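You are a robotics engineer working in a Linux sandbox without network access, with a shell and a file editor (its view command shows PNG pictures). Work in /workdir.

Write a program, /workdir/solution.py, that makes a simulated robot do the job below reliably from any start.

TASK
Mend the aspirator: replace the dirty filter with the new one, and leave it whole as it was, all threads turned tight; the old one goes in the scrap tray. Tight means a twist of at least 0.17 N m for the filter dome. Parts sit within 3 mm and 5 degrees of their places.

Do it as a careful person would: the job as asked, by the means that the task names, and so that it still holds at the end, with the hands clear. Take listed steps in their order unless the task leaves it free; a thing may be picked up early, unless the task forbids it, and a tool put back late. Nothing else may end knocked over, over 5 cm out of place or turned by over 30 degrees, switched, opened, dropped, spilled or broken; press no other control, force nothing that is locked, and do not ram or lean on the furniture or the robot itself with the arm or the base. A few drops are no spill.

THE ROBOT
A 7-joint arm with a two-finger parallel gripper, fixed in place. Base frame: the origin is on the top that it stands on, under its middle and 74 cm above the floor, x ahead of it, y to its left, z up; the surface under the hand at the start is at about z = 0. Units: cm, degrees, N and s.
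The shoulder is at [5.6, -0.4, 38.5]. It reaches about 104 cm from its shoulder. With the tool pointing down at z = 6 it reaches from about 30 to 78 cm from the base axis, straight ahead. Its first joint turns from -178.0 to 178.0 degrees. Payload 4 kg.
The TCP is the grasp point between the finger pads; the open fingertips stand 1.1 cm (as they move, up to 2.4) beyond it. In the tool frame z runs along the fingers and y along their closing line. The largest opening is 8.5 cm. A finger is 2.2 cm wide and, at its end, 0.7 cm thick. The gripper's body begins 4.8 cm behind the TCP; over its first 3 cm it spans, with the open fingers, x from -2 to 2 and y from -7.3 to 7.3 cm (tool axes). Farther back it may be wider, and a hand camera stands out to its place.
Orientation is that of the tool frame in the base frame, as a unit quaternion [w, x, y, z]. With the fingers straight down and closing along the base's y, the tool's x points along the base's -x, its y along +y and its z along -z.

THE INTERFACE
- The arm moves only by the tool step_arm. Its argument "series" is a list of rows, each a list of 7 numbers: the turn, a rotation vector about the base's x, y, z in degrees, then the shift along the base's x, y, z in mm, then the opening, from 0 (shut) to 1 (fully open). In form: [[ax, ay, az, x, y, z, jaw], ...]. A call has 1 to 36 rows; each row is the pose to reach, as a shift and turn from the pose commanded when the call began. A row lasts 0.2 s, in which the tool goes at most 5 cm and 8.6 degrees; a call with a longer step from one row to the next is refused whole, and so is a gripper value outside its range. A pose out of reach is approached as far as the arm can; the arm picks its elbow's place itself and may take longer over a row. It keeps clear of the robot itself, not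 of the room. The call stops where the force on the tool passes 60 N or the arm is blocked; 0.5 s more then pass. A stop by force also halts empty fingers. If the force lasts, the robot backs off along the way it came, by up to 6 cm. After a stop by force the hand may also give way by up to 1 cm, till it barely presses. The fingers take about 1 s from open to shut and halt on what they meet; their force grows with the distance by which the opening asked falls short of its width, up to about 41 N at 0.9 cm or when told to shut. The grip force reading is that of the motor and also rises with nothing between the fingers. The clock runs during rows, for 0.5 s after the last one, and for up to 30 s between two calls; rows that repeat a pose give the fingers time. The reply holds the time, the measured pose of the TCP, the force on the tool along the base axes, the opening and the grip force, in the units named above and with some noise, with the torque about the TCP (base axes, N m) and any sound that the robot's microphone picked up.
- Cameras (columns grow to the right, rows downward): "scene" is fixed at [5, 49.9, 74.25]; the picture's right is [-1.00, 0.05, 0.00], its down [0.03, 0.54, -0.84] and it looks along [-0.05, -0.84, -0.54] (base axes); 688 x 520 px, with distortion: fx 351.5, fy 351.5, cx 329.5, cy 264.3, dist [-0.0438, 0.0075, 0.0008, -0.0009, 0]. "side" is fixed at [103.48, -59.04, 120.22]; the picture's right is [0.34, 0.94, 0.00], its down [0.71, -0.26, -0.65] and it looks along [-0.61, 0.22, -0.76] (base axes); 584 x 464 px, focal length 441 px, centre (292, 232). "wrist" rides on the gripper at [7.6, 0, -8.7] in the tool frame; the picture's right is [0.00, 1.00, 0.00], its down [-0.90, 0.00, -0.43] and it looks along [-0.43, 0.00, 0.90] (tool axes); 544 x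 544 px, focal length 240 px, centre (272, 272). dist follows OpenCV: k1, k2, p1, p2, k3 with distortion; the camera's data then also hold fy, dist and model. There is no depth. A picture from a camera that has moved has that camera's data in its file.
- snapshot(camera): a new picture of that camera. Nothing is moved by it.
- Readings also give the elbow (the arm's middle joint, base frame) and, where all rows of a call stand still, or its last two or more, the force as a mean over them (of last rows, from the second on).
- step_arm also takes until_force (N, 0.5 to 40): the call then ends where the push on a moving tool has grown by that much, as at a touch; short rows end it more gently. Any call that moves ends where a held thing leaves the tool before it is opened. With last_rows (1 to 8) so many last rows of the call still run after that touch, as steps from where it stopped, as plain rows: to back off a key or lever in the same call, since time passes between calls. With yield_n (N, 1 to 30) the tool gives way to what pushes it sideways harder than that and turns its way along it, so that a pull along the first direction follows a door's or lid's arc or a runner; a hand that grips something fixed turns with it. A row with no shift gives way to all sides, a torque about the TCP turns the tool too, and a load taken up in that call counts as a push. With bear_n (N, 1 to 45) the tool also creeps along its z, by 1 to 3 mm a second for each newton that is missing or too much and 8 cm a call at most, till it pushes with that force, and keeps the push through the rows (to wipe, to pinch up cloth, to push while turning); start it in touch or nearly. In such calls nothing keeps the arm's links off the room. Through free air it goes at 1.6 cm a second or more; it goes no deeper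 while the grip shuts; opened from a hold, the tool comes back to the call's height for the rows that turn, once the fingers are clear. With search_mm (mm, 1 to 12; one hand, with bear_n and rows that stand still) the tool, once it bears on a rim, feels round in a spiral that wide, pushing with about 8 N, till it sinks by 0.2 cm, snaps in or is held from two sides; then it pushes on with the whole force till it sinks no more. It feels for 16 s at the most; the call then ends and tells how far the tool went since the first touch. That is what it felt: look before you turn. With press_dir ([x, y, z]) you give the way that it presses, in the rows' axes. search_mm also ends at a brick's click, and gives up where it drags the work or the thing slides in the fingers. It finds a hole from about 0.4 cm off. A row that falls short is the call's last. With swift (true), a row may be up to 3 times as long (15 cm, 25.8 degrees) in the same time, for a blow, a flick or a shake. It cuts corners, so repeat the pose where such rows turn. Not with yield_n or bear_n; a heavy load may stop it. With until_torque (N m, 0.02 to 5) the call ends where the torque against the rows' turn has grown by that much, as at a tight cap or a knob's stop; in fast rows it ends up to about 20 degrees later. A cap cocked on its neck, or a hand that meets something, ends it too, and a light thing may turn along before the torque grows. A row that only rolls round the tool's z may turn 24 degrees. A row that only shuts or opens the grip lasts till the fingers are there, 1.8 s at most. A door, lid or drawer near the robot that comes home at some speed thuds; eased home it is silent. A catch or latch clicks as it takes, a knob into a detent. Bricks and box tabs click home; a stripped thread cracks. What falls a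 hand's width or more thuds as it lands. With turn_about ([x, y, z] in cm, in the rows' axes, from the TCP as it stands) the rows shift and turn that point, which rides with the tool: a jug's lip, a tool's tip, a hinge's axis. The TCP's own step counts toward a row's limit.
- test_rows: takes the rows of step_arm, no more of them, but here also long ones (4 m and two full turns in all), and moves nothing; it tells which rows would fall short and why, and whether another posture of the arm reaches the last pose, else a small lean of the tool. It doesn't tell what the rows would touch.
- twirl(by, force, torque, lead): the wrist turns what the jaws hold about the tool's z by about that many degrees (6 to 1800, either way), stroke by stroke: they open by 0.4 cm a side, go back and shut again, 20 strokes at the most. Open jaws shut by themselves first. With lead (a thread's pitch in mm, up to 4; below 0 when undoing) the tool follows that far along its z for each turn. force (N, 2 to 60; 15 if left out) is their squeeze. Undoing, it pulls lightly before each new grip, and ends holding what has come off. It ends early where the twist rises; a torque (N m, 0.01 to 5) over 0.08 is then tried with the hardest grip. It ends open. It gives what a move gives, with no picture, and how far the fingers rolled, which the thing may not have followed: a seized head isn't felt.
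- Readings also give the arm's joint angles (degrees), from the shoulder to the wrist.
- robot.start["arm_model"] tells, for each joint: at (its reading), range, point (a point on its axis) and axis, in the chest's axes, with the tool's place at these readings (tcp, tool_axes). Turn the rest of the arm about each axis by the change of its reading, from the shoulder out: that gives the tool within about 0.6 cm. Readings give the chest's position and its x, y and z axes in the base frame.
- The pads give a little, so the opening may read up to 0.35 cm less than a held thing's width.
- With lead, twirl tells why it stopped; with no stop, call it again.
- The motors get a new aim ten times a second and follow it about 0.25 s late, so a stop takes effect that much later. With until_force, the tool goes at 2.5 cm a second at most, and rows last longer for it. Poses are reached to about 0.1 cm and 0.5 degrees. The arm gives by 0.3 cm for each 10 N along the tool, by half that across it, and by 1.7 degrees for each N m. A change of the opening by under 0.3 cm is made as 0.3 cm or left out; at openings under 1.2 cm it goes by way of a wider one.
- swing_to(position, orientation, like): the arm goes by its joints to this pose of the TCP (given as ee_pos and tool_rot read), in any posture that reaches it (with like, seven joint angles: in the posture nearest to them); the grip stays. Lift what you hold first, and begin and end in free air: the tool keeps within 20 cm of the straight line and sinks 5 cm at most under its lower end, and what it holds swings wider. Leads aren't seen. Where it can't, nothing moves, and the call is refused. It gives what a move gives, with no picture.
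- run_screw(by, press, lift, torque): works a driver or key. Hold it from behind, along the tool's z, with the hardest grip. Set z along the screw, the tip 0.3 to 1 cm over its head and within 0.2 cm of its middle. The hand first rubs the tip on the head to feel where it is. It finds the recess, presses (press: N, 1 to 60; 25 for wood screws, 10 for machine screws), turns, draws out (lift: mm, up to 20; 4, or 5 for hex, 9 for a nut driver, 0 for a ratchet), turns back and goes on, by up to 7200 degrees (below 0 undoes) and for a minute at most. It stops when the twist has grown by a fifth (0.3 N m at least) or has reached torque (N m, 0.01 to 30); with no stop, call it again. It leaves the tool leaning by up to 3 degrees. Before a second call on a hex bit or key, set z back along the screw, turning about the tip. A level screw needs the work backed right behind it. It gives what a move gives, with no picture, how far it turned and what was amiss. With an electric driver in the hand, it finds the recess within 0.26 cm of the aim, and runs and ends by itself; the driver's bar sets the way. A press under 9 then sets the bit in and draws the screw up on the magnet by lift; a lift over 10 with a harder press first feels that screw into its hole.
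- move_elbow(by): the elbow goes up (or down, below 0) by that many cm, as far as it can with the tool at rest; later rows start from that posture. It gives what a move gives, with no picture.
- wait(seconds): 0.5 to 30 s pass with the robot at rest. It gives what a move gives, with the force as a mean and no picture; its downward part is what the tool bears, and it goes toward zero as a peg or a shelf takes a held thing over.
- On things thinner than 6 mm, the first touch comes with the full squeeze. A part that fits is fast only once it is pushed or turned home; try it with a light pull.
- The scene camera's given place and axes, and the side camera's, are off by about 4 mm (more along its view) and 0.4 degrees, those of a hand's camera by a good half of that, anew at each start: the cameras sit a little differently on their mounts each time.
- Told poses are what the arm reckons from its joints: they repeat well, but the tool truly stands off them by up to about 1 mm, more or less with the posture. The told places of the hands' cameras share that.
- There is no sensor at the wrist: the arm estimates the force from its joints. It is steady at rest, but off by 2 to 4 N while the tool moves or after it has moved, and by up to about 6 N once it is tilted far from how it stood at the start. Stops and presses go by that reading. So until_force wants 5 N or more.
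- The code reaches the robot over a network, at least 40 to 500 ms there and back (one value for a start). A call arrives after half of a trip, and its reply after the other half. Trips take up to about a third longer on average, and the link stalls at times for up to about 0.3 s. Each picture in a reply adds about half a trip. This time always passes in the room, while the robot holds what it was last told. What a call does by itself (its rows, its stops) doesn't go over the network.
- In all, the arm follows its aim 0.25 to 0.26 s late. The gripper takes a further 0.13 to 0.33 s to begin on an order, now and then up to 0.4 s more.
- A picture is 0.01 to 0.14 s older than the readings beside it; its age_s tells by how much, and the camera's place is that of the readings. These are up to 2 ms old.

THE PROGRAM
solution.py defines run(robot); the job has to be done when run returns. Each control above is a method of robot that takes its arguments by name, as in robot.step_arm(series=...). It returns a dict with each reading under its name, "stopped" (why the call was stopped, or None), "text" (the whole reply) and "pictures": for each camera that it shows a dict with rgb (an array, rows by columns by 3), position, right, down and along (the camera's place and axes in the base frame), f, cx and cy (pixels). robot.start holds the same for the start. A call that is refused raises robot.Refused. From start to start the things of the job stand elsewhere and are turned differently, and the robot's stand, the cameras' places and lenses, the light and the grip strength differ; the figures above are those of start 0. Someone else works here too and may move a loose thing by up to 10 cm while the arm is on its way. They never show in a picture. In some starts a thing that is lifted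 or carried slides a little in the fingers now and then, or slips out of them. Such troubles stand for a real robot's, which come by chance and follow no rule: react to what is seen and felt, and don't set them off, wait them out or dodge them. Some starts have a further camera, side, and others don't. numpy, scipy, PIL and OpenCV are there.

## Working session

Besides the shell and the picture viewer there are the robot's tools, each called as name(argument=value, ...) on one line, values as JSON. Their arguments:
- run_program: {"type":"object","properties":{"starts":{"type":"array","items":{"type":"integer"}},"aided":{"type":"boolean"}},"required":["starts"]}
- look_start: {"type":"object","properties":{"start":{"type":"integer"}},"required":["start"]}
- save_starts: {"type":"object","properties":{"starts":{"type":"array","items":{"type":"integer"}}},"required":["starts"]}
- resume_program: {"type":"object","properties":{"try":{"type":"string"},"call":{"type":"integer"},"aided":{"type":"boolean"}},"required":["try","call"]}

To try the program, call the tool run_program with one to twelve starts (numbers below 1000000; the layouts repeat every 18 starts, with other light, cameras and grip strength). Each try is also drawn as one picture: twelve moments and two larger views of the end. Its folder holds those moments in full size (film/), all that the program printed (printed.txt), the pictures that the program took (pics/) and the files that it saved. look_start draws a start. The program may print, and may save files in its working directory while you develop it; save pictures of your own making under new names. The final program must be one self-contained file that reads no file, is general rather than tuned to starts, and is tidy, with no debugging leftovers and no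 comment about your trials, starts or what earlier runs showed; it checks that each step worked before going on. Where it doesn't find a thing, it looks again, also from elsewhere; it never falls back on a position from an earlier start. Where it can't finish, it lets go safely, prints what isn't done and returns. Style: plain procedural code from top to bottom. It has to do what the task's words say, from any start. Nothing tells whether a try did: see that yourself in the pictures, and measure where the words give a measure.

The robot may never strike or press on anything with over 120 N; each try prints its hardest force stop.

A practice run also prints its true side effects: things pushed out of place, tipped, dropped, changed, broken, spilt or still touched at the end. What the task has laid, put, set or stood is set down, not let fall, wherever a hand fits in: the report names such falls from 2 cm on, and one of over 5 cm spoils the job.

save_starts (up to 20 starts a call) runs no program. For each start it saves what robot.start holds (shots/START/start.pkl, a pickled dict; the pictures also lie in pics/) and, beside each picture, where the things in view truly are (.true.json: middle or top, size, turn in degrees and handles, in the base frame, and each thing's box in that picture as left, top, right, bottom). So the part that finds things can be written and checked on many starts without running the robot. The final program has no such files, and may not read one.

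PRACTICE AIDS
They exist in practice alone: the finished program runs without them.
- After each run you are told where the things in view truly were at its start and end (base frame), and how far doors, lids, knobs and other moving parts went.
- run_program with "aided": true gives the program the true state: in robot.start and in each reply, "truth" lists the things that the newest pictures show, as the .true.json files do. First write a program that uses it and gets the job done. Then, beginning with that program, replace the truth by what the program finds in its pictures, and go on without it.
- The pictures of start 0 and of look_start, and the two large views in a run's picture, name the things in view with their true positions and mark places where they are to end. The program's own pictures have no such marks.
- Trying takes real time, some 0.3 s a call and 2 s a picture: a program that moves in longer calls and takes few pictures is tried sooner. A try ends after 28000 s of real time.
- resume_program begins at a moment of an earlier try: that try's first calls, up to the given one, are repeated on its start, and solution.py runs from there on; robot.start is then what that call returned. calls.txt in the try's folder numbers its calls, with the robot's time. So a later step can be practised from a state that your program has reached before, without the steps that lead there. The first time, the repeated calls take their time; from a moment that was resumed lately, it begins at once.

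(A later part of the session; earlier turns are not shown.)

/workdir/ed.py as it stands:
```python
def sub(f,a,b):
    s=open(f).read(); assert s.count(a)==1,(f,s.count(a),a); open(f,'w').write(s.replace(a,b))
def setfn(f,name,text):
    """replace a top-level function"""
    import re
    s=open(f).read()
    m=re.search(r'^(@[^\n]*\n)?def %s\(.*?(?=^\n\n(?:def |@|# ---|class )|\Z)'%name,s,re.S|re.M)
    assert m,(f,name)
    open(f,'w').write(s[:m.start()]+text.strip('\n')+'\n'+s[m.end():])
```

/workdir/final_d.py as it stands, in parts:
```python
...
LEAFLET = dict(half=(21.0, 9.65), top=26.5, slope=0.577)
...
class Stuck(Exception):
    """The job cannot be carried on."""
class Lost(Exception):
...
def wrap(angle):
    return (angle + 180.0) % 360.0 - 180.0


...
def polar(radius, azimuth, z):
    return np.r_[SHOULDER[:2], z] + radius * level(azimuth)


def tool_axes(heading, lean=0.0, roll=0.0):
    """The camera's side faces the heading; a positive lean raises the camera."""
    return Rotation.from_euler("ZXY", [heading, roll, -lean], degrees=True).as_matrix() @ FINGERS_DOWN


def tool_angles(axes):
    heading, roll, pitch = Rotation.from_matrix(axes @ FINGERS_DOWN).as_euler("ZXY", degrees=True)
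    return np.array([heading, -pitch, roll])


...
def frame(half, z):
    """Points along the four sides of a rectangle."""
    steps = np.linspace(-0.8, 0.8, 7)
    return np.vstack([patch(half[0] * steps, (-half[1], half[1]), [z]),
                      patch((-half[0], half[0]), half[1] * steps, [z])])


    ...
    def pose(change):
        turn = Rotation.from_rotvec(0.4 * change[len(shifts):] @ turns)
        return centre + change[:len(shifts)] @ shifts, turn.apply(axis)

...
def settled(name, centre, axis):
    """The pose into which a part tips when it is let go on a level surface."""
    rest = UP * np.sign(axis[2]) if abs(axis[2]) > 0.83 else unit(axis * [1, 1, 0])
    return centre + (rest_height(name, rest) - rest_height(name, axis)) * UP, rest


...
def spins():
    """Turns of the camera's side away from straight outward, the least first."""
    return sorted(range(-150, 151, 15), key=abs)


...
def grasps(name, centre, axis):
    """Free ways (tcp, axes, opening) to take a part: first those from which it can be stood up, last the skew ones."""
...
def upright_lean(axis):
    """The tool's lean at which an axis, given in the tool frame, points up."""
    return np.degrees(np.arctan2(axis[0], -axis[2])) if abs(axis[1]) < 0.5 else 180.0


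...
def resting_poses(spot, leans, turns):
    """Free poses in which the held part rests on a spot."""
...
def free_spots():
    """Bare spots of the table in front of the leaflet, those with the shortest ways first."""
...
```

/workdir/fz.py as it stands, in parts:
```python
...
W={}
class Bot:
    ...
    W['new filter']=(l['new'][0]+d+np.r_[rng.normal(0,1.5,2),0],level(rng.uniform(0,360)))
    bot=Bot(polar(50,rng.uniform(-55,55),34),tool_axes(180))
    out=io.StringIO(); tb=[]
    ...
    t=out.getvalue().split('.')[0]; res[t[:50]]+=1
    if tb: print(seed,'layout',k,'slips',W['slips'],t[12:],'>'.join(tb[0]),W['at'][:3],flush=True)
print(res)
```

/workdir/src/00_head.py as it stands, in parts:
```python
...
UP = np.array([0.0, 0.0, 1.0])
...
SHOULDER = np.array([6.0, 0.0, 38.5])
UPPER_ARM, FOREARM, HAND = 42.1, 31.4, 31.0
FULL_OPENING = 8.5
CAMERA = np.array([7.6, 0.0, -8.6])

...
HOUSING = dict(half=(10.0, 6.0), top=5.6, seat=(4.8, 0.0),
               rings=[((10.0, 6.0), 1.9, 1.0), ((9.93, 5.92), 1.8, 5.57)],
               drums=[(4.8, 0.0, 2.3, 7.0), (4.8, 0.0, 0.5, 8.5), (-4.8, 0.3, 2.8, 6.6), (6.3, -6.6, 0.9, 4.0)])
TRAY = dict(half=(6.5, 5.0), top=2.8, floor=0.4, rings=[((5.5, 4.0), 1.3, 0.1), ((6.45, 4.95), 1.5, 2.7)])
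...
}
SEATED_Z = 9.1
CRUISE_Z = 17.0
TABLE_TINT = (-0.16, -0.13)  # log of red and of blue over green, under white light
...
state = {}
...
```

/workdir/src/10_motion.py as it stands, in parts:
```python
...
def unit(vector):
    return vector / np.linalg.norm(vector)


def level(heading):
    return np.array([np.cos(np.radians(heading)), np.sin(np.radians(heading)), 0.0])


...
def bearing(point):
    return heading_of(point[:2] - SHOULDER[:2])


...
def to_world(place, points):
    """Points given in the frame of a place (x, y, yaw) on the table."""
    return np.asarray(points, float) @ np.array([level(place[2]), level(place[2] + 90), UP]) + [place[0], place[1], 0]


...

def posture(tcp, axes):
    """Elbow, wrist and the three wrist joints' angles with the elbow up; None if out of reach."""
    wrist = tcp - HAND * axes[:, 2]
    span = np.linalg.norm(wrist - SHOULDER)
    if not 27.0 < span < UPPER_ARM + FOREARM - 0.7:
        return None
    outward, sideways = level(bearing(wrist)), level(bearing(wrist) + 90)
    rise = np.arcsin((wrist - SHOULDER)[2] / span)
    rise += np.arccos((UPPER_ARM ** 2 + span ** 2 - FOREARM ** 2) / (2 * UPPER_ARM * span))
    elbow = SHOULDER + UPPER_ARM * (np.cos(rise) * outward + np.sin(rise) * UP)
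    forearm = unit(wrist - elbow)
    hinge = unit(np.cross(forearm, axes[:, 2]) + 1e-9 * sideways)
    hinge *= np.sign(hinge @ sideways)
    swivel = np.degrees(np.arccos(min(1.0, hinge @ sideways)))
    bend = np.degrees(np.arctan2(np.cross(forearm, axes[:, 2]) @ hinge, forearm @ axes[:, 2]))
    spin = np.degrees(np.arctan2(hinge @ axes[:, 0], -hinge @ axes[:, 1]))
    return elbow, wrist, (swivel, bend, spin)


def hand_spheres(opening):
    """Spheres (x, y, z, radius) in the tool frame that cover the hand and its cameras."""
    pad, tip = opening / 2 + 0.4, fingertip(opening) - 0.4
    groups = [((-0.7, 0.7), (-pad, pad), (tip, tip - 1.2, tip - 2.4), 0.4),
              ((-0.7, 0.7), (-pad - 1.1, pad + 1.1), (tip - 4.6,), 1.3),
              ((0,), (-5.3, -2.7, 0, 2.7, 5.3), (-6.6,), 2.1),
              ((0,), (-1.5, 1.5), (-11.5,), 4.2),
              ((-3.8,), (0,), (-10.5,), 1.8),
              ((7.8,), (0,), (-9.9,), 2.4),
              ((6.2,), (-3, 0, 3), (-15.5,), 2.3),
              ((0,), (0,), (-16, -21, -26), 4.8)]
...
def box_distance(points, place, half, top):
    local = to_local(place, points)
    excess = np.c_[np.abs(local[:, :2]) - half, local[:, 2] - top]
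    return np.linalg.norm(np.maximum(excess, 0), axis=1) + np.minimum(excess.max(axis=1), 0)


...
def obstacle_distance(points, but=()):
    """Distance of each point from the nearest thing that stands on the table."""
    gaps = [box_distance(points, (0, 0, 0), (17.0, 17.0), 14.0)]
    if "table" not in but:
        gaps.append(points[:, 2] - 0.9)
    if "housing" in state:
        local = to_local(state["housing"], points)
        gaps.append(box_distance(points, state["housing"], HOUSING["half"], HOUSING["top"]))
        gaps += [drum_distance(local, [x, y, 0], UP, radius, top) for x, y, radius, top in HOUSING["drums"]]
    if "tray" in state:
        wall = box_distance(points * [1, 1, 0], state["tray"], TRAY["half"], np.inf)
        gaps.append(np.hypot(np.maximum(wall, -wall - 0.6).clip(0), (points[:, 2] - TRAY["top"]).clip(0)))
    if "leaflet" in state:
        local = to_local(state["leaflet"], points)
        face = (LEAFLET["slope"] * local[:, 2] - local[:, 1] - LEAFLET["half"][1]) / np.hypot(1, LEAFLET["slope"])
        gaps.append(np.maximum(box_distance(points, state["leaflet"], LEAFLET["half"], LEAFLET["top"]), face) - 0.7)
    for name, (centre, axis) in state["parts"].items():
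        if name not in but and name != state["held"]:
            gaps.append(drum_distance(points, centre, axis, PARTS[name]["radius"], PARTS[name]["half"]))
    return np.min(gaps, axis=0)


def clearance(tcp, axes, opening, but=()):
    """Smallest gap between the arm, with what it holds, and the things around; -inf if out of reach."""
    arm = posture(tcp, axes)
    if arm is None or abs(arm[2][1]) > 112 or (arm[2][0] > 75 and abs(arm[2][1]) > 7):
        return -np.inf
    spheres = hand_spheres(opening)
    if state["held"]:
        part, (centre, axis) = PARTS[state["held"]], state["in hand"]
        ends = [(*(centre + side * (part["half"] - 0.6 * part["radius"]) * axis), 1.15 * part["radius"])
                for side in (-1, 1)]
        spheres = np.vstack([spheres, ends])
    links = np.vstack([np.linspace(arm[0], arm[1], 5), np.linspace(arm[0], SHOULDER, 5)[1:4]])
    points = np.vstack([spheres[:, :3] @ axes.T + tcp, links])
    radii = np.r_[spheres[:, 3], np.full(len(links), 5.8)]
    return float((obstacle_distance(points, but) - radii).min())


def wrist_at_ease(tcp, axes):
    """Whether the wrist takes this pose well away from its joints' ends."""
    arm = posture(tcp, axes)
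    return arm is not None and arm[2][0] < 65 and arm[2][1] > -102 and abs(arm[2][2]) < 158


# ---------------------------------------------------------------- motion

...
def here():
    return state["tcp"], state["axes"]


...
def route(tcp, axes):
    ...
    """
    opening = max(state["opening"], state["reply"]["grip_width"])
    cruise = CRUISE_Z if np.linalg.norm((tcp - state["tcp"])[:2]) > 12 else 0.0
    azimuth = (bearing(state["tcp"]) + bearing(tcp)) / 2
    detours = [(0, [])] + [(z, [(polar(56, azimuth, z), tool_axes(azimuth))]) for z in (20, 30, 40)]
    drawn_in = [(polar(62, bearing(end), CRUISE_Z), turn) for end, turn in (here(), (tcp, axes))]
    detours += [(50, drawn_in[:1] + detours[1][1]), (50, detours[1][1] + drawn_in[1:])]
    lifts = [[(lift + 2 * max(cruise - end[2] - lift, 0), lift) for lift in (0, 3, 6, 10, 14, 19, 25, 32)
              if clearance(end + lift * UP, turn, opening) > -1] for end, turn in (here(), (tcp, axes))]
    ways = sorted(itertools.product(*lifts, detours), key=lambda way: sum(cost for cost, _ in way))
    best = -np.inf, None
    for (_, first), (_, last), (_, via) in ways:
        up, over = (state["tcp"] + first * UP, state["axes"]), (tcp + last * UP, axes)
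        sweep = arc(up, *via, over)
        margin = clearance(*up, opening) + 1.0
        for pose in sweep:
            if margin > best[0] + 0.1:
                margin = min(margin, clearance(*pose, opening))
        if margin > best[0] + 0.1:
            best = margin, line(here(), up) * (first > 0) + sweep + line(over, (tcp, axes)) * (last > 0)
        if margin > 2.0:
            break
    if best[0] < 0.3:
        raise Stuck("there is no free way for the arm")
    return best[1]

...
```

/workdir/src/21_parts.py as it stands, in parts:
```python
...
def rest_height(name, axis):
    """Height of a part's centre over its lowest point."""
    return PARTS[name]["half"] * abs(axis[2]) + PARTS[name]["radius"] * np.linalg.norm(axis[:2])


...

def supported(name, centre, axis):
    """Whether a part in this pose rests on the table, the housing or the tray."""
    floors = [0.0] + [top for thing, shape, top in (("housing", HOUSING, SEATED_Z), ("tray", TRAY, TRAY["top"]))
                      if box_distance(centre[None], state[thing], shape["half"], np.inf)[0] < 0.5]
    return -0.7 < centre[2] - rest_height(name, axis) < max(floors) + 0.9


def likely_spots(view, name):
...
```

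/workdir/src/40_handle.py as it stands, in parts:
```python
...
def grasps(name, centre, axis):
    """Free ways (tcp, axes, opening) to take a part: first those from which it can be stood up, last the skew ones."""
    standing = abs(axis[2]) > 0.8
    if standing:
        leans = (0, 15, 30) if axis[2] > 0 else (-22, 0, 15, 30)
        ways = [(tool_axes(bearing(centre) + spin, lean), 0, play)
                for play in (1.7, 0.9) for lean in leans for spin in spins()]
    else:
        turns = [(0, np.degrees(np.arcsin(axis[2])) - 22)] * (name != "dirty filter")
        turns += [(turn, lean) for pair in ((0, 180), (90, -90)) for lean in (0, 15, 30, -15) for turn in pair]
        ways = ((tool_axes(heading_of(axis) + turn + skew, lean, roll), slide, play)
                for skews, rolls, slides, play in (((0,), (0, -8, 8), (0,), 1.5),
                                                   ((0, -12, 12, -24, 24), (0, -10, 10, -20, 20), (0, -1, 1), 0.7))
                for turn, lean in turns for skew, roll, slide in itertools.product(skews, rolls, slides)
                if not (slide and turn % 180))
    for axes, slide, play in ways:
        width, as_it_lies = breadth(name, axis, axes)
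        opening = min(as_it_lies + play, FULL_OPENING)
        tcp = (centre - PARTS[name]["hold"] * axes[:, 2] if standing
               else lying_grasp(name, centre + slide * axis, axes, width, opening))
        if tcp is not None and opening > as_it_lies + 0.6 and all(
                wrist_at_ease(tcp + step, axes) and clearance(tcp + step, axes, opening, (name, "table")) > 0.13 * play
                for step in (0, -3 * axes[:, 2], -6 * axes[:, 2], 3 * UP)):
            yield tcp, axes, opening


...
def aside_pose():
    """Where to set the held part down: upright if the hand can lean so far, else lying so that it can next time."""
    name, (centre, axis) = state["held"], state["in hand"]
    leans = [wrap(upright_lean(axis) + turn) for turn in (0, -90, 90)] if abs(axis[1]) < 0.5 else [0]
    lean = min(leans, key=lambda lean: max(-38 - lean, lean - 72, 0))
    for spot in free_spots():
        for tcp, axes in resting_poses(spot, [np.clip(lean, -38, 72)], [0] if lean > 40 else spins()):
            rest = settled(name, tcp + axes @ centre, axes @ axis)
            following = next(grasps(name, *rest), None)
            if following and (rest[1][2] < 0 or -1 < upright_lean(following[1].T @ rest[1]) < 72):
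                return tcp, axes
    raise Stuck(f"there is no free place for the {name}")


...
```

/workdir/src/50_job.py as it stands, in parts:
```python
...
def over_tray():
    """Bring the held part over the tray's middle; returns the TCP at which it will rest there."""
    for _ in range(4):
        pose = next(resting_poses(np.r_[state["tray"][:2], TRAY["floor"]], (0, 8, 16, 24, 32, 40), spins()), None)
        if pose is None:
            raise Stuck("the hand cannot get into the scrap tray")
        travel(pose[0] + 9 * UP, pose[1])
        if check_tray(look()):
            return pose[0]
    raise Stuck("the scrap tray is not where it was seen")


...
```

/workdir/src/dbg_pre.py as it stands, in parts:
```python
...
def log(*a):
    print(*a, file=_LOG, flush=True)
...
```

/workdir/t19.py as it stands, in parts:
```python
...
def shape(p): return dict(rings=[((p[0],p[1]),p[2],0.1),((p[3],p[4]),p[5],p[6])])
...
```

```bash
cd /workdir; for f in runs/0[23]*/log.txt; do grep -m1 "# inspect" $f | grep -c None | tr '\n' ' '; done; echo; cat t28.py; python - <<'E'
from ed import *
sub('src/00_head.py','SEATED_Z = 9.1\n','BOARD_TOP = 0.9\nSEATED_Z = 9.1\n')
setfn('src/21_parts.py','supported','''
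def supported(name, centre, axis):
    """Whether a part in this pose rests on the table, the filter's board, the housing or the tray."""
    floors = [top for thing, shape, top in (("housing", HOUSING, SEATED_Z), ("tray", TRAY, TRAY["top"]))
              if box_distance(centre[None], state[thing], shape["half"], np.inf)[0] < 0.5]
    return -0.7 < centre[2] - rest_height(name, axis) < max([BOARD_TOP, *floors]) + 0.7
''')
sub('src/10_motion.py','gaps.append(points[:, 2] - 0.9)','gaps.append(points[:, 2] - BOARD_TOP)')
E
cat src/[0-9]*.py > base_e.py; time (timeout 550 python fz.py base_e.py 0 320 0 | cut -c1-220)
```

```text
0 0 0 0 0 0 0 0 0 0 0 0 0 0 0 0 0 0 0 0 0 0 0 0 0 0 0 0 0 0 0 0 0 0 0 0 0 0 0 0 0 0 0 0 0 0 
# replay every recorded inspection with its own pictures
from vs import *
import vs,pickle,sys,time,collections
G=vars(vs); part=int(sys.argv[1]); groups=[]
for run in sorted(glob.glob('runs/0[123]*')):
    if int(run[5:8])<17 or int(run[5:8]) in (31,32) or not glob.glob(run+'/log.txt'): continue
    cur=[]
    for l in open(run+'/log.txt'):
        w=l.split()
        if len(w)>3 and w[1]=='SNAP' and 'inspect' in w[3]: cur.append('%s/snap_%03d.pkl'%(run,int(w[2])))
        if l.startswith('  # inspect ('):
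            if len(cur)>=2: groups.append((l.split('(')[1].split(')')[0],cur))
            cur=[]
ok=collections.Counter(); t0=time.time(); print(len(groups))
for name,fs in groups[part::2]:
    v=restore(fs[0]); t=v['truth'].get(name)
    if not t: continue
    c=np.array(t['centre']); views=iter([v]+[mkview(f) for f in fs[1:]]+[None]*2)
    G['look_at']=lambda *a: next(views)
    r=inspect(name,np.r_[v['position'][:2],v['position'][2]-19])
    tilt=r and np.degrees(np.arccos(r[1][2]))
    err=r and (abs(tilt-t['tilt']) if name!='dirty filter' else abs(abs(tilt-90)-abs(t['tilt']-90)))
    if r is None or np.linalg.norm(r[0]-c)>0.5 or err>12: print(fs[0],name,c,t['tilt'],r and (np.round(r[0],1),np.round(r[1],2)))
    else: ok[name,round(t['tilt']/90)]+=1
print(ok,time.time()-t0)
10 layout 9 slips 0 the hand cannot get into the scrap tray scrap_dirty_filter>over_tray (array([44., -5., 14.]), array([-8., -0., -0.]), 'dirty filter')
13 layout 10 slips 0 there is no free way for the arm scrap_dirty_filter>over_tray>travel>route (array([34., 48., 14.]), array([60.,  1., -1.]), 'dirty filter')
23 layout 16 slips 0 there is no free way for the arm ready_new_filter>stand_up>put_aside>travel>route (array([ 69., -35.,   7.]), array([-101.,  -22.,    8.]), 'new filter')
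32 layout 1 slips 0 there is no free way for the arm ready_new_filter>stand_up>put_aside>travel>route (array([ 75., -23.,   7.]), array([-61.,  -0.,  -1.]), 'new filter')
53 layout 6 slips 0 there is no free way for the arm fit_new_filter>lower_onto_seat>take>hover>travel>route (array([ 30., -73.,  12.]), array([-72.,   7.,   0.]), None)
58 layout 9 slips 0 the hand cannot get into the scrap tray scrap_dirty_filter>over_tray (array([46., -3., 14.]), array([-4.,  0.,  1.]), 'dirty filter')
70 layout 13 slips 0 there is no free way for the arm ready_new_filter>stand_up>put_aside>travel>route (array([ 75., -31.,   7.]), array([-78.,   1.,   7.]), 'new filter')
97 layout 11 slips 0 there is no free way for the arm fit_new_filter>lower_onto_seat>take>hover>travel>route (array([72., 30., 11.]), array([25., -0.,  0.]), None)
103 layout 16 slips 0 there is no free way for the arm ready_new_filter>stand_up>put_aside>travel>route (array([ 68., -39.,   7.]), array([-107.,   -0.,   -0.]), 'new filter')
122 layout 9 slips 0 the hand cannot get into the scrap tray scrap_dirty_filter>over_tray (array([43., -5., 14.]), array([-7., -1., -0.]), 'dirty filter')
138 layout 9 slips 0 the hand cannot get into the scrap tray scrap_dirty_filter>over_tray (array([44., -5., 14.]), array([-8., -0., -0.]), 'dirty filter')
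209 layout 11 slips 0 there is no free way for the arm scrap_dirty_filter>over_tray>travel>route (array([60., 12., 14.]), array([13.,  0., -0.]), 'dirty filter')
250 layout 9 slips 0 the hand cannot get into the scrap tray scrap_dirty_filter>over_tray (array([45., -5., 14.]), array([-8.,  0., -0.]), 'dirty filter')
268 layout 17 slips 0 there is no free way for the arm fit_new_filter>lower_onto_seat>take>hover>travel>route (array([32., 68., 11.]), array([69., -0., -1.]), None)
271 Traceback (most recent call last):
  File "/workdir/fz.py", line 61, in <module>
    with contextlib.redirect_stdout(out): run(bot)
                                          ~~~^^^^^
  File "<string>", line 1284, in run
  File "<string>", line 1253, in persist
  File "<string>", line 1141, in scrap_dirty_filter
  File "<string>", line 841, in find
  File "/workdir/fz.py", line 37, in likely_spots
    def likely_spots(v,name): return [W[name][0]]
                                      ~^^^^^^
KeyError: 'dirty filter'

301 layout 10 slips 0 there is no free way for the arm fit_new_filter>lower_onto_seat>take>hover>travel>route (array([28., 69., 11.]), array([73., -1., -0.]), None)
Counter({'The new filter is in, the dome is tight and the di': 304, 'Stopped, as there is no free way for the arm': 10, 'Stopped, as the hand cannot get into the scrap tra': 5, 'crash': 1})
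real	3m21.416s
user	3m10.025s
sys	0m0.345s
```

```bash
cd /workdir; python - <<'E'
from ed import *
f='src/10_motion.py'
setfn(f,'posture','''
def posture(tcp, axes):
    """Elbow and wrist with the elbow up, the arm's spare reach, and the three wrist joints' angles."""
    wrist = tcp - HAND * axes[:, 2]
    span = np.linalg.norm(wrist - SHOULDER)
    outward, sideways = level(bearing(wrist)), level(bearing(wrist) + 90)
    rise = np.arcsin((wrist - SHOULDER)[2] / span)
    rise += np.arccos(min((UPPER_ARM ** 2 + span ** 2 - FOREARM ** 2) / (2 * UPPER_ARM * span), 1.0))
    elbow = SHOULDER + UPPER_ARM * (np.cos(rise) * outward + np.sin(rise) * UP)
    forearm = unit(wrist - elbow)
    hinge = unit(np.cross(forearm, axes[:, 2]) + 1e-9 * sideways)
    hinge *= np.sign(hinge @ sideways)
    swivel = np.degrees(np.arccos(min(1.0, hinge @ sideways)))
    bend = np.degrees(np.arctan2(np.cross(forearm, axes[:, 2]) @ hinge, forearm @ axes[:, 2]))
    spin = np.degrees(np.arctan2(hinge @ axes[:, 0], -hinge @ axes[:, 1]))
    return elbow, wrist, min(span - SPAN[0], SPAN[1] - span), swivel, bend, spin


def within_limits(tcp, axes):
    """Whether the arm can pass through this pose."""
    *_, spare, swivel, bend, _ = posture(tcp, axes)
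    return spare > 0 and abs(bend) < 112 and (swivel < 75 or abs(bend) < 7)


def at_ease(tcp, axes):
    """Whether the arm takes this pose well away from its joints' ends."""
    *_, spare, swivel, bend, spin = posture(tcp, axes)
    return spare > 0.5 and swivel < 65 and -102 < bend < 108 and abs(spin) < 158
''')
s=open(f).read()
a=s.index('def wrist_at_ease'); b=s.index('# ---------------------------------------------------------------- motion')
open(f,'w').write(s[:a]+s[b:])
sub(f,'''and the things around; -inf if out of reach."""
    arm = posture(tcp, axes)
    if arm is None or abs(arm[2][1]) > 112 or (arm[2][0] > 75 and abs(arm[2][1]) > 7):
        return -np.inf
''','''and the things around."""
    elbow, wrist, *_ = posture(tcp, axes)
''')
sub(f,'np.linspace(arm[0], arm[1], 5), np.linspace(arm[0], SHOULDER, 5)','np.linspace(elbow, wrist, 5), np.linspace(elbow, SHOULDER, 5)')
sub(f,'''              if clearance(end + lift * UP, turn, opening) > -1] for end, turn in (here(), (tcp, axes))]
''','''              if (lift == 0 or within_limits(end + lift * UP, turn)) and clearance(end + lift * UP, turn, opening) > -1]
             for end, turn in (here(), (tcp, axes))]
''')
sub(f,'margin = min(margin, clearance(*pose, opening))','margin = min(margin, clearance(*pose, opening)) if within_limits(*pose) else -np.inf')
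sub('src/00_head.py','FULL_OPENING = 8.5\n','SPAN = (27.0, 72.8)  # least and most from the shoulder to the wrist\nFULL_OPENING = 8.5\n')
for g in ('src/30_find.py','src/40_handle.py'):
    s=open(g).read(); open(g,'w').write(s.replace('wrist_at_ease','at_ease'))
sub('fz.py',"    bot=Bot(","    W['dirty filter']=(to_world(W['housing'],[4.8,0,9.1]),UP)\n    bot=Bot(")
E
(timeout 570 python fz.py src 0 320 0 | cut -c1-220) > fz_a.txt & (timeout 570 python fz.py src 320 640 0 | cut -c1-220) > fz_b.txt; wait; cat fz_a.txt fz_b.txt
```

```text
10 layout 9 slips 0 the hand cannot get into the scrap tray scrap_dirty_filter>over_tray (array([44., -5., 14.]), array([-8., -0., -0.]), 'dirty filter')
26 layout 9 slips 0 the hand cannot get into the scrap tray scrap_dirty_filter>over_tray (array([43., -9., 14.]), array([-14.,   0.,   0.]), 'dirty filter')
58 layout 9 slips 0 the hand cannot get into the scrap tray scrap_dirty_filter>over_tray (array([46., -3., 14.]), array([-4.,  0.,  1.]), 'dirty filter')
122 layout 9 slips 0 the hand cannot get into the scrap tray scrap_dirty_filter>over_tray (array([43., -5., 14.]), array([-7., -1., -0.]), 'dirty filter')
138 layout 9 slips 0 the hand cannot get into the scrap tray scrap_dirty_filter>over_tray (array([44., -5., 14.]), array([-8., -0., -0.]), 'dirty filter')
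158 layout 8 slips 0 the new filter is nowhere to be seen ready_new_filter>stand_up>find (array([66.,  9., 40.]), array([ 8., 12., -0.]), None)
250 layout 9 slips 0 the hand cannot get into the scrap tray scrap_dirty_filter>over_tray (array([45., -5., 14.]), array([-8.,  0., -0.]), 'dirty filter')
Counter({'The new filter is in, the dome is tight and the di': 313, 'Stopped, as the hand cannot get into the scrap tra': 6, 'Stopped, as the new filter is nowhere to be seen': 1})
324 layout 5 slips 0 the hand cannot get into the scrap tray scrap_dirty_filter>over_tray (array([ 49., -12.,  14.]), array([-15.,   1.,   0.]), 'dirty filter')
362 layout 9 slips 0 the hand cannot get into the scrap tray scrap_dirty_filter>over_tray (array([45., -3., 14.]), array([-4.,  0.,  0.]), 'dirty filter')
375 layout 16 slips 0 the hand cannot get into the scrap tray scrap_dirty_filter>over_tray (array([ 51., -11.,  14.]), array([-14.,  -0.,  -0.]), 'dirty filter')
410 layout 9 slips 0 the hand cannot get into the scrap tray scrap_dirty_filter>over_tray (array([45., -5., 14.]), array([-8., -0., -0.]), 'dirty filter')
442 layout 9 slips 0 the hand cannot get into the scrap tray scrap_dirty_filter>over_tray (array([44., -3., 14.]), array([-4., -1.,  0.]), 'dirty filter')
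490 layout 9 slips 0 the hand cannot get into the scrap tray scrap_dirty_filter>over_tray (array([45., -7., 14.]), array([-9.,  1.,  0.]), 'dirty filter')
554 layout 9 slips 0 the hand cannot get into the scrap tray scrap_dirty_filter>over_tray (array([43., -6., 14.]), array([-9., -0., -0.]), 'dirty filter')
570 layout 9 slips 0 the hand cannot get into the scrap tray scrap_dirty_filter>over_tray (array([45., -5., 14.]), array([-7., -0., -1.]), 'dirty filter')
615 layout 16 slips 0 the hand cannot get into the scrap tray scrap_dirty_filter>over_tray (array([ 49., -11.,  14.]), array([-15.,  -0.,  -1.]), 'dirty filter')
617 layout 7 slips 0 the hand cannot get at the new filter ready_new_filter>stand_up>take>hover (array([ -5., -47.,   9.]), array([-57.,   0.,  -0.]), None)
618 layout 9 slips 0 the hand cannot get into the scrap tray scrap_dirty_filter>over_tray (array([46., -3., 14.]), array([-3.,  0., -1.]), 'dirty filter')
628 layout 5 slips 0 the hand cannot get into the scrap tray scrap_dirty_filter>over_tray (array([ 49., -17.,  14.]), array([-23.,  -0.,   0.]), 'dirty filter')
Counter({'The new filter is in, the dome is tight and the di': 308, 'Stopped, as the hand cannot get into the scrap tra': 11, 'Stopped, as the hand cannot get at the new filter': 1})
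```

```bash
cd /workdir; cat > t37.py <<'E'
import sys
sys.argv=['','src',sys.argv[1],str(int(sys.argv[1])+1),sys.argv[2] if len(sys.argv)>2 else '0']
exec(open('fz.py').read())
print('tray',np.round(state['tray']),np.hypot(state['tray'][0]-6,state['tray'][1]),'housing',np.round(state['housing']),W['at'])
if state['held']=='dirty filter':
    spot=np.r_[state['tray'][:2],.4]; c,a=state['in hand']
    for lean in (-24,-16,-8,0,8):
        for spin in (0,90,-90):
            axes=tool_axes(bearing(spot)+spin,lean); tcp=spot+rest_height('dirty filter',axes@a)*UP-axes@c
            print(lean,spin,[(np.round(posture(tcp+z*UP,axes)[2:]).tolist(),round(clearance(tcp+z*UP,axes,4.7,('table',)),1)) for z in (0,8)])
E
python t37.py 10; python t37.py 324 | head -12; python t37.py 617; python t37.py 158
```

```text
10 layout 9 slips 0 the hand cannot get into the scrap tray scrap_dirty_filter>over_tray (array([44., -5., 14.]), array([-8., -0., -0.]), 'dirty filter')
Counter({'Stopped, as the hand cannot get into the scrap tra': 1})
tray [ 33.   3. 137.] 26.895440286867508 housing [ 48.  -8. 141.] (array([44., -5., 14.]), array([-8., -0., -0.]), 'dirty filter', {'new filter': ([65.0, -32.0, 2.0], [0.0, 0.0, 1.0]), 'dirty filter': ([45.0, -5.0, 9.0], [0.0, 0.0, 1.0]), 'filter dome': ([55.0, 6.0, 3.0], [0.0, 0.0, 1.0])})
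-24 0 [([14.0, 0.0, 36.0, 0.0], 1.7), ([13.0, 0.0, 47.0, 0.0], 6.4)]
-24 90 [([4.0, 78.0, 22.0, -15.0], 1.5), ([3.0, 50.0, 29.0, 16.0], 6.4)]
-24 -90 [([4.0, 78.0, 22.0, 15.0], 1.5), ([3.0, 50.0, 29.0, -16.0], 6.4)]
-16 0 [([9.0, 0.0, 23.0, 0.0], 1.7), ([9.0, 0.0, 35.0, 0.0], 6.3)]
-16 90 [([2.0, 83.0, -15.0, 153.0], 1.4), ([2.0, 48.0, 21.0, 24.0], 6.4)]
-16 -90 [([2.0, 83.0, -15.0, -153.0], 1.4), ([2.0, 48.0, 21.0, -24.0], 6.4)]
-8 0 [([5.0, 0.0, 8.0, -0.0], 1.6), ([5.0, 0.0, 23.0, 0.0], 6.3)]
-8 90 [([0.0, 50.0, -10.0, 130.0], 1.4), ([1.0, 38.0, 13.0, 44.0], 6.3)]
-8 -90 [([0.0, 50.0, -10.0, -130.0], 1.4), ([1.0, 38.0, 13.0, -44.0], 6.3)]
0 0 [([-0.0, 0.0, -9.0, 0.0], 1.6), ([0.0, 0.0, 9.0, 0.0], 6.2)]
0 90 [([0.0, 0.0, -8.0, 90.0], 1.4), ([0.0, 0.0, 9.0, 90.0], 6.2)]
0 -90 [([0.0, 0.0, -9.0, -90.0], 1.4), ([0.0, 0.0, 9.0, -90.0], 6.2)]
8 0 [([-5.0, 0.0, -28.0, 0.0], 1.6), ([-4.0, 0.0, -7.0, -0.0], 6.3)]
8 90 [([1.0, 50.0, -10.0, 50.0], 1.4), ([1.0, 37.0, 13.0, 137.0], 6.3)]
8 -90 [([0.0, 50.0, -10.0, -50.0], 1.4), ([1.0, 37.0, 13.0, -137.0], 6.3)]
324 layout 5 slips 0 the hand cannot get into the scrap tray scrap_dirty_filter>over_tray (array([ 49., -12.,  14.]), array([-15.,   1.,   0.]), 'dirty filter')
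Counter({'Stopped, as the hand cannot get into the scrap tra': 1})
tray [ 33.  -3. 188.] 27.013317988561642 housing [ 51. -16. 123.] (array([ 49., -12.,  14.]), array([-15.,   1.,   0.]), 'dirty filter', {'new filter': ([61.0, 3.0, 2.0], [0.0, 0.0, 1.0]), 'dirty filter': ([49.0, -12.0, 9.0], [0.0, 0.0, 1.0]), 'filter dome': ([64.0, -6.0, 3.0], [0.0, 0.0, 1.0])})
-24 0 [([14.0, 0.0, 36.0, 0.0], 1.2), ([13.0, 0.0, 47.0, 0.0], 6.5)]
-24 90 [([4.0, 78.0, 22.0, -15.0], 2.3), ([3.0, 50.0, 28.0, 15.0], 6.4)]
-24 -90 [([4.0, 78.0, 22.0, 15.0], 0.8), ([3.0, 50.0, 28.0, -15.0], 4.8)]
-16 0 [([9.0, 0.0, 23.0, 0.0], 1.2), ([9.0, 0.0, 35.0, 0.0], 6.4)]
-16 90 [([2.0, 83.0, -15.0, 153.0], 2.4), ([2.0, 48.0, 20.0, 24.0], 6.3)]
-16 -90 [([2.0, 83.0, -15.0, -153.0], 2.3), ([2.0, 48.0, 20.0, -24.0], 6.3)]
-8 0 [([5.0, 0.0, 8.0, 0.0], 1.2), ([5.0, 0.0, 23.0, 0.0], 6.3)]
-8 90 [([1.0, 50.0, -10.0, 130.0], 2.6), ([1.0, 38.0, 13.0, 43.0], 6.3)]
-8 -90 [([1.0, 50.0, -10.0, -130.0], 2.6), ([1.0, 38.0, 13.0, -43.0], 6.3)]
617 layout 7 slips 0 the hand cannot get at the new filter ready_new_filter>stand_up>take>hover (array([ -5., -47.,   9.]), array([-57.,   0.,  -0.]), None)
Counter({'Stopped, as the hand cannot get at the new filter': 1})
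tray [ 31. -74.  95.] 77.9307978648964 housing [ 13. -58. 320.] (array([ -5., -47.,   9.]), array([-57.,   0.,  -0.]), None, {'new filter': ([8.0, -49.0, 1.0], [-0.9, -0.5, 0.0]), 'dirty filter': ([17.0, -62.0, 9.0], [0.0, 0.0, 1.0])})
158 layout 8 slips 0 the new filter is nowhere to be seen ready_new_filter>stand_up>find (array([66.,  9., 40.]), array([ 8., 12., -0.]), None)
Counter({'Stopped, as the new filter is nowhere to be seen': 1})
tray [44.  4. 63.] 38.67857928983076 housing [ 65.  -8. 130.] (array([66.,  9., 40.]), array([ 8., 12., -0.]), None, {'new filter': ([82.0, -37.0, 1.0], [0.6, 0.8, 0.0]), 'dirty filter': ([61.0, -5.0, 9.0], [0.0, 0.0, 1.0])})
```

```bash
cd /workdir; python - <<'E'
from ed import *
sub('src/50_job.py','''        pose = next(resting_poses(np.r_[state["tray"][:2], TRAY["floor"]], (0, 8, 16, 24, 32, 40), spins()), None)
''','''        leans = (0, 8, -8, 16, -16, 24, -24, 32, 40)
        pose = next(resting_poses(np.r_[state["tray"][:2], TRAY["floor"]], leans, spins()), None)
''')
sub('fz.py',"    bot=Bot(","""    if seed%3==0:
        for _ in range(50):
            t=W['tray']+np.r_[level(rng.uniform(0,360))[:2]*rng.uniform(4,10),0]
            ring=to_world(t,frame((6.5,5),1))
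            if box_distance(ring,W['housing'],HOUSING['half'],9).min()>1 and box_distance(ring,W['leaflet'],LEAFLET['half'],9).min()>1 and 26<np.hypot(t[0]-6,t[1])<82: W['tray']=t; break
    bot=Bot(""")
sub('fz.py',"W['at'][:3],flush","W['at'][:3],{n[:3]:(round(np.hypot(c[0]-6,c[1])),a[2]) for n,(c,a) in W['at'][3].items()},round(np.hypot(W['tray'][0]-6,W['tray'][1])),flush")
E
(timeout 570 python fz.py src 0 300 0.2 | cut -c1-320) > fz_a.txt & (timeout 570 python fz.py src 300 600 0.2 | cut -c1-320) > fz_b.txt; wait; cat fz_a.txt fz_b.txt | sed 's/array//g'
```

```text
24 layout 4 slips 1 there is no free place for the new filter fit_new_filter>lower_onto_seat>stand_up>put_aside>aside_pose (([71.,  2.,  7.]), ([-72., -22.,  -0.]), 'new filter') {'new': (65, -1.0), 'dir': (36, 1.0), 'fil': (52, 1.0)} 36
46 layout 8 slips 2 there is no free place for the new filter fit_new_filter>lower_onto_seat>stand_up>put_aside>aside_pose (([64.,  7.,  7.]), ([-23., -22.,   1.]), 'new filter') {'new': (58, -1.0), 'dir': (36, 1.0), 'fil': (49, 1.0)} 36
91 layout 14 slips 2 there is no free place for the new filter fit_new_filter>lower_onto_seat>stand_up>put_aside>aside_pose (([55., 59.,  7.]), ([-69., -22.,  -0.]), 'new filter') {'new': (77, -1.0), 'dir': (77, 1.0), 'fil': (67, 1.0)} 77
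136 layout 4 slips 1 there is no free place for the new filter ready_new_filter>stand_up>put_aside>aside_pose (([65., -3.,  7.]), ([-34., -22.,   0.]), 'new filter') {'new': (58, -1.0), 'dir': (53, 1.0)} 40
158 layout 8 slips 0 the new filter is nowhere to be seen ready_new_filter>stand_up>find (([66.,  9., 40.]), ([ 8., 12., -0.]), None) {'new': (85, 0.0), 'dir': (55, 1.0)} 39
164 layout 5 slips 1 there is no free place for the new filter ready_new_filter>stand_up>put_aside>aside_pose (([63.,  4.,  7.]), ([  4., -22.,  -1.]), 'new filter') {'new': (56, -1.0), 'dir': (50, 1.0)} 33
189 layout 10 slips 1 there is no free place for the new filter ready_new_filter>stand_up>put_aside>aside_pose (([31., 30.,  7.]), ([ 50., -22.,  -0.]), 'new filter') {'new': (38, -1.0), 'dir': (60, 1.0)} 80
216 layout 4 slips 1 there is no free place for the new filter ready_new_filter>stand_up>put_aside>aside_pose (([67.,  8.,  7.]), ([-52., -22.,   1.]), 'new filter') {'new': (62, -1.0), 'dir': (52, 1.0)} 45
225 layout 11 slips 2 there is no free place for the new filter fit_new_filter>lower_onto_seat>stand_up>put_aside>aside_pose (([ 58., -31.,   7.]), ([-76., -22.,  -1.]), 'new filter') {'new': (60, -1.0), 'dir': (79, 1.0), 'fil': (58, 1.0)} 79
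236 layout 17 slips 2 there is no free place for the new filter fit_new_filter>lower_onto_seat>stand_up>put_aside>aside_pose (([45., 33.,  7.]), ([ 41., -21.,   0.]), 'new filter') {'new': (50, -1.0), 'dir': (75, 1.0), 'fil': (64, 1.0)} 75
257 layout 11 slips 1 the dirty filter is nowhere to be seen scrap_dirty_filter>find (([ 65., -16.,  40.]), ([-15.,  13.,  -1.]), None) {'new': (55, 1.0), 'dir': (78, 1.0), 'fil': (58, 1.0)} 76
259 layout 2 slips 1 there is no free place for the new filter ready_new_filter>stand_up>put_aside>aside_pose (([38., 23.,  7.]), ([ 36., -22.,   0.]), 'new filter') {'new': (39, -1.0), 'dir': (63, 1.0)} 79
272 layout 1 slips 1 there is no free place for the new filter ready_new_filter>stand_up>put_aside>aside_pose (([64., 12.,  7.]), ([-18., -22.,   0.]), 'new filter') {'new': (59, -1.0), 'dir': (49, 1.0)} 36
Counter({'The new filter is in, the dome is tight and the di': 287, 'Stopped, as there is no free place for the new fil': 11, 'Stopped, as the new filter is nowhere to be seen': 1, 'Stopped, as the dirty filter is nowhere to be seen': 1})
322 layout 15 slips 2 there is no free place for the new filter ready_new_filter>stand_up>put_aside>aside_pose (([44., 49.,  7.]), ([  7., -22.,   0.]), 'new filter') {'new': (61, -1.0), 'dir': (55, 1.0)} 73
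332 layout 17 slips 1 the hand cannot get at the dirty filter scrap_dirty_filter>take>hover (([32., 46., 40.]), ([60., 12., -0.]), None) {'new': (58, 1.0), 'dir': (78, 0.0), 'fil': (67, 1.0)} 72
362 layout 9 slips 1 there is no free place for the new filter ready_new_filter>stand_up>put_aside>aside_pose (([ 61., -25.,   7.]), ([-69., -22.,  -0.]), 'new filter') {'new': (60, -1.0), 'dir': (40, 1.0)} 27
387 layout 2 slips 1 there is no free place for the new filter ready_new_filter>stand_up>put_aside>aside_pose (([51., 24.,  7.]), ([ 27., -21.,  -0.]), 'new filter') {'new': (52, -1.0), 'dir': (62, 1.0)} 79
408 layout 4 slips 1 there is no free place for the new filter ready_new_filter>stand_up>put_aside>aside_pose (([75.,  8.,  7.]), ([-83., -21.,  -1.]), 'new filter') {'new': (71, -1.0), 'dir': (52, 1.0)} 33
435 layout 2 slips 1 the hand cannot get at the dirty filter scrap_dirty_filter>take>hover (([36., 48., 40.]), ([58., 12., -0.]), None) {'new': (55, 1.0), 'dir': (78, 1.0), 'fil': (67, 1.0)} 76
486 layout 13 slips 1 there is no free place for the new filter ready_new_filter>stand_up>put_aside>aside_pose (([77.,  3.,  7.]), ([-102.,  -22.,    0.]), 'new filter') {'new': (71, -1.0), 'dir': (53, 1.0)} 41
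Counter({'The new filter is in, the dome is tight and the di': 293, 'Stopped, as there is no free place for the new fil': 5, 'Stopped, as the hand cannot get at the dirty filte': 2})
```

```bash
cd /workdir; cat > t38.py <<'E'
import sys
sys.argv=['',sys.argv[3] if len(sys.argv)>3 else 'src',sys.argv[1],str(int(sys.argv[1])+1),sys.argv[2]]
exec(open('fz.py').read())
name,(centre,axis)=state['held'],state['in hand']
print(np.round(centre,2),np.round(axis,2),upright_lean(axis))
leans = [wrap(upright_lean(axis) + turn) for turn in (0, -90, 90)]
lean = min(leans, key=lambda lean: max(-38 - lean, lean - 72, 0)); print(lean)
az=bearing(free_spots()[0])
for r in range(46,72,3):
    spot=polar(r,az,0); axes=tool_axes(az,lean); tcp=spot+rest_height(name,axes@axis)*UP-axes@centre
    rest=settled(name,tcp+axes@centre,axes@axis); f=next(grasps(name,*rest),None)
    print(r,np.round(tcp[2],2),np.round(posture(tcp,axes)[2:]),[round(clearance(tcp+z*UP,axes,4.7,('table',)),1) for z in (0,4,8)],np.round(rest[1],3),f and (np.round(tool_angles(f[1])-[az,0,0]),round(upright_lean(f[1].T@rest[1]))))
E
python t38.py 24 0.2 | cut -c1-200;  python t38.py 164 0.2 | cut -c1-200
```

```text
24 layout 4 slips 1 there is no free place for the new filter fit_new_filter>lower_onto_seat>stand_up>put_aside>aside_pose (array([71.,  2.,  7.]), array([-72., -22.,  -0.]), 'new filter') {'new': (65
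Counter({'Stopped, as there is no free place for the new fil': 1})
[-0.   0.   1.7] [0.37 0.   0.93] 158.39335310473223
68.39335310473223
46 2.03 [   3.    0. -124.   -0.] [-2.5, -0.1, 2.9] [ 1.     0.022 -0.   ] (array([ -0., -22.,   8.]), 68)
49 2.03 [   4.    0. -116.   -0.] [-2.5, -0.0, 1.6] [ 1.     0.022 -0.   ] (array([-0., 30.,  0.]), 120)
52 2.03 [   6.    0. -109.   -0.] [-1.9, -0.1, 1.5] [ 1.     0.022 -0.   ] (array([90., -0.,  0.]), 180)
55 2.03 [   8.    0. -102.   -0.] [-2.0, -1.5, 1.7] [ 1.     0.022 -0.   ] (array([ -0., -22.,  -8.]), 68)
58 2.03 [ 10.   0. -96.  -0.] [-3.3, -1.3, 2.5] [ 1.     0.022 -0.   ] (array([-0., -0.,  0.]), 90)
61 2.03 [ 13.   0. -89.  -0.] [-3.1, -0.5, 2.2] [ 1.     0.022 -0.   ] (array([-0., -0.,  0.]), 90)
64 2.03 [ 15.   0. -83.  -0.] [-2.6, -0.5, 2.0] [ 1.     0.022 -0.   ] (array([-0., -0.,  0.]), 90)
67 2.03 [ 17.   0. -78.  -0.] [-1.6, -0.5, 2.0] [ 1.     0.022 -0.   ] (array([-0., -0.,  0.]), 90)
70 2.03 [ 20.   0. -72.  -0.] [-1.4, 0.5, 3.5] [ 1.     0.022 -0.   ] (array([-0., -0.,  0.]), 90)
164 layout 5 slips 1 there is no free place for the new filter ready_new_filter>stand_up>put_aside>aside_pose (array([63.,  4.,  7.]), array([  4., -22.,  -1.]), 'new filter') {'new': (56, -1.0), 'dir
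Counter({'Stopped, as there is no free place for the new fil': 1})
[0.03 0.   1.64] [0.37 0.01 0.93] 158.43398360708898
68.43398360708898
46 1.97 [   3.    0. -124.   -0.] [-1.2, -0.1, 2.9] [ 1.     0.015 -0.   ] (array([ -0., -22.,   0.]), 68)
49 1.97 [   4.    0. -116.   -0.] [-1.1, 1.8, 4.8] [ 1.     0.015 -0.   ] (array([ -0., -22.,   0.]), 68)
52 1.97 [   6.    0. -109.   -0.] [0.3, 3.0, 5.9] [ 1.     0.015 -0.   ] (array([ -0., -22.,   0.]), 68)
55 1.97 [   8.    0. -102.   -0.] [0.9, 2.9, 5.2] [ 1.     0.015 -0.   ] (array([ -0., -22.,   0.]), 68)
58 1.97 [ 10.   0. -96.  -0.] [0.9, 2.0, 5.4] [ 1.     0.015 -0.   ] (array([-0., -0.,  0.]), 90)
61 1.97 [ 13.   0. -89.  -0.] [1.7, 2.6, 5.7] [ 1.     0.015 -0.   ] (array([-0., -0.,  0.]), 90)
64 1.97 [ 15.   0. -83.  -0.] [2.7, 4.0, 6.0] [ 1.     0.015 -0.   ] (array([-0., -0.,  0.]), 90)
67 1.97 [ 17.   0. -78.  -0.] [3.6, 4.8, 6.0] [ 1.     0.015 -0.   ] (array([-0., -0.,  0.]), 90)
70 1.97 [ 20.   0. -72.  -0.] [4.2, 5.8, 6.0] [ 1.     0.015 -0.   ] (array([-0., -0.,  0.]), 90)
```

```bash
cd /workdir; python - <<'E'
from ed import *
sub('src/40_handle.py','''    for spot in free_spots():
        for tcp, axes in resting_poses(spot, [np.clip(lean, -38, 72)], [0] if lean > 40 else spins()):
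            rest = settled(name, tcp + axes @ centre, axes @ axis)
            following = next(grasps(name, *rest), None)
            if following and (rest[1][2] < 0 or -1 < upright_lean(following[1].T @ rest[1]) < 72):
                return tcp, axes
    raise Stuck(f"there is no free place for the {name}")
''','''    second_best = []
    for spot in free_spots():
        for tcp, axes in resting_poses(spot, [np.clip(lean, -38, 72)], [0] if lean > 40 else spins()):
            rest = settled(name, tcp + axes @ centre, axes @ axis)
            if following := next(grasps(name, *rest), None):
                if rest[1][2] < 0 or -1 < upright_lean(following[1].T @ rest[1]) < 72:
                    return tcp, axes
                second_best.append((tcp, axes))
    if not second_best:
        raise Stuck(f"there is no free place for the {name}")
    return second_best[0]
''')
E
cat > t39.py <<'E'
import sys
sys.argv=['','src',sys.argv[1],str(int(sys.argv[1])+1),sys.argv[2]]
exec(open('fz.py').read())
c,a=W['dirty filter']
print(c,a,'tray gap',box_distance(c[None],W['tray'],TRAY['half'],9),'housing gap',box_distance(c[None],W['housing'],HOUSING['half'],9),'leaflet',box_distance(c[None],W['leaflet'],LEAFLET['half'],30),state['parts'].get('dirty filter'))
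E
for s in 435 332 257; do python t39.py $s 0.2 | tail -1; done
(timeout 570 python fz.py src 0 300 0.2 | cut -c1-320) > fz_a.txt & (timeout 570 python fz.py src 300 600 0.2 | cut -c1-320) > fz_b.txt; wait; cat fz_a.txt fz_b.txt | sed 's/array//g'
```

```text
[18.60534632 77.26895614  2.1       ] [0. 0. 1.] tray gap [5.15339398] housing gap [22.73878152] leaflet [7.56837903] (array([18.60462784, 77.21676962,  2.1       ]), array([0., 0., 1.]))
[15.03083904 77.366448    1.4       ] [ 0.4910884  -0.87110974  0.        ] tray gap [13.44554285] housing gap [23.66165769] leaflet [7.64776895] (array([15.02259169, 77.38824341,  1.4       ]), array([ 0.4910884 , -0.87110974,  0.        ]))
[64.68785777 50.69044389  2.1       ] [0. 0. 1.] tray gap [15.93115961] housing gap [31.69493198] leaflet [6.38903056] None
158 layout 8 slips 0 the new filter is nowhere to be seen ready_new_filter>stand_up>find (([66.,  9., 40.]), ([ 8., 12., -0.]), None) {'new': (85, 0.0), 'dir': (55, 1.0)} 39
257 layout 11 slips 1 the dirty filter is nowhere to be seen scrap_dirty_filter>find (([ 65., -16.,  40.]), ([-15.,  13.,  -1.]), None) {'new': (55, 1.0), 'dir': (78, 1.0), 'fil': (58, 1.0)} 76
Counter({'The new filter is in, the dome is tight and the di': 298, 'Stopped, as the new filter is nowhere to be seen': 1, 'Stopped, as the dirty filter is nowhere to be seen': 1})
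332 layout 17 slips 1 the hand cannot get at the dirty filter scrap_dirty_filter>take>hover (([32., 46., 40.]), ([60., 12., -0.]), None) {'new': (58, 1.0), 'dir': (78, 0.0), 'fil': (67, 1.0)} 72
435 layout 2 slips 1 the hand cannot get at the dirty filter scrap_dirty_filter>take>hover (([36., 48., 40.]), ([58., 12., -0.]), None) {'new': (55, 1.0), 'dir': (78, 1.0), 'fil': (67, 1.0)} 76
Counter({'The new filter is in, the dome is tight and the di': 298, 'Stopped, as the hand cannot get at the dirty filte': 2})
```

```bash
cd /workdir; (timeout 560 python t28.py 0 > t28_0.txt 2>&1 &) ; (timeout 560 python t28.py 1 > t28_1.txt 2>&1 &) ; python - <<'E'
import glob,re,collections,numpy as np
D=collections.defaultdict(list)
for f in sorted(glob.glob('runs/0[23]*/log.txt')):
    if int(f[5:8])<24: continue
    last=''
    for l in open(f):
        w=l.split()
        if len(w)>3 and w[1]=='SNAP': last=w[3]
        m=re.match(r'  # (spot_housing|spot_tray|spot_leaflet|fit_outline|fit_part) .*, (-?[\d.]+)\)',l)
        if m:
            key=m[1]+(' '+' '.join(w[2:4]) if m[1]=='fit_part' else ' '+'<'.join(last.split('<')[1:3]) if m[1]=='fit_outline' else '')
            D[key].append(float(m[2]))
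        m=re.match(r'  # bore_darkness \(\) -> (-?[\d.]+)',l)
        if m and 'hover' in last: D['bore hover'].append(float(m[1]))
        if 'set_opening<grip' in l: D['grip'+('D' if float(re.search(r'grip_width: ([\d.]+)',l)[1])>4.6 else 'F')].append(float(re.search(r'grip_width: ([\d.]+)',l)[1]))
for k,v in sorted(D.items()): print(k,len(v),np.round(np.percentile(v,[0,2,10,50,90,100]),2))
E
sleep 420; cat t28_0.txt t28_1.txt
```

```text
bore hover 70 [-0.01 -0.01  0.    0.01  0.02  0.03]
fit_outline over_seat<lower_onto_seat 63 [0.15 0.38 0.49 0.59 0.71 0.86]
fit_outline over_seat<scrap_dirty_filter 36 [0.49 0.52 0.56 0.66 0.92 0.97]
fit_outline over_seat<unscrew_dome 68 [0.02 0.04 0.18 0.59 0.72 0.85]
fit_outline over_tray<scrap_dirty_filter 27 [0.4  0.47 0.57 0.63 0.76 0.86]
fit_outline overview<find_housing 67 [0.65 0.66 0.76 0.98 1.06 1.18]
fit_outline overview<round_housing 45 [0.13 0.47 0.67 1.03 1.1  1.22]
fit_outline scrap_dirty_filter<persist 21 [0.67 0.69 0.72 0.93 1.   1.  ]
fit_outline survey<persist 30 [0.78 0.8  0.84 0.98 1.06 1.11]
fit_part check_hold filter 30 [0.48 0.5  0.53 0.65 0.72 0.74]
fit_part check_hold new 32 [0.52 0.52 0.53 0.6  0.78 0.8 ]
fit_part fit_new_filter new 25 [0.61 0.61 0.62 0.64 0.77 0.78]
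fit_part guess_on_floor dirty 147 [-0.91 -0.9  -0.72  0.45  0.98  1.  ]
fit_part guess_on_floor filter 154 [-0.6  -0.35 -0.19  0.43  0.64  0.74]
fit_part guess_on_floor new 385 [-0.77 -0.65 -0.55  0.87  0.97  1.  ]
fit_part hover dirty 36 [0.52 0.53 0.55 0.61 0.66 0.71]
fit_part hover filter 42 [0.58 0.58 0.7  0.8  0.86 0.93]
fit_part hover new 151 [0.   0.1  0.6  0.76 0.84 0.9 ]
fit_part inspect dirty 91 [0.   0.5  0.65 0.72 0.77 0.78]
fit_part inspect filter 86 [0.13 0.16 0.3  0.56 0.6  0.91]
fit_part inspect new 420 [0.57 0.68 0.71 0.83 0.86 0.89]
fit_part scrap_dirty_filter dirty 21 [0.72 0.72 0.76 0.81 0.86 0.92]
gripD 106 [5.11 5.11 5.13 5.21 5.25 5.28]
gripF 157 [1.   1.36 2.75 2.76 2.81 4.6 ]
spot_housing 69 [0.43 0.48 0.72 0.98 1.   1.  ]
spot_leaflet 30 [0.82 0.85 0.88 0.91 0.94 0.95]
spot_tray 86 [0.53 0.59 0.65 0.99 1.   1.  ]
```

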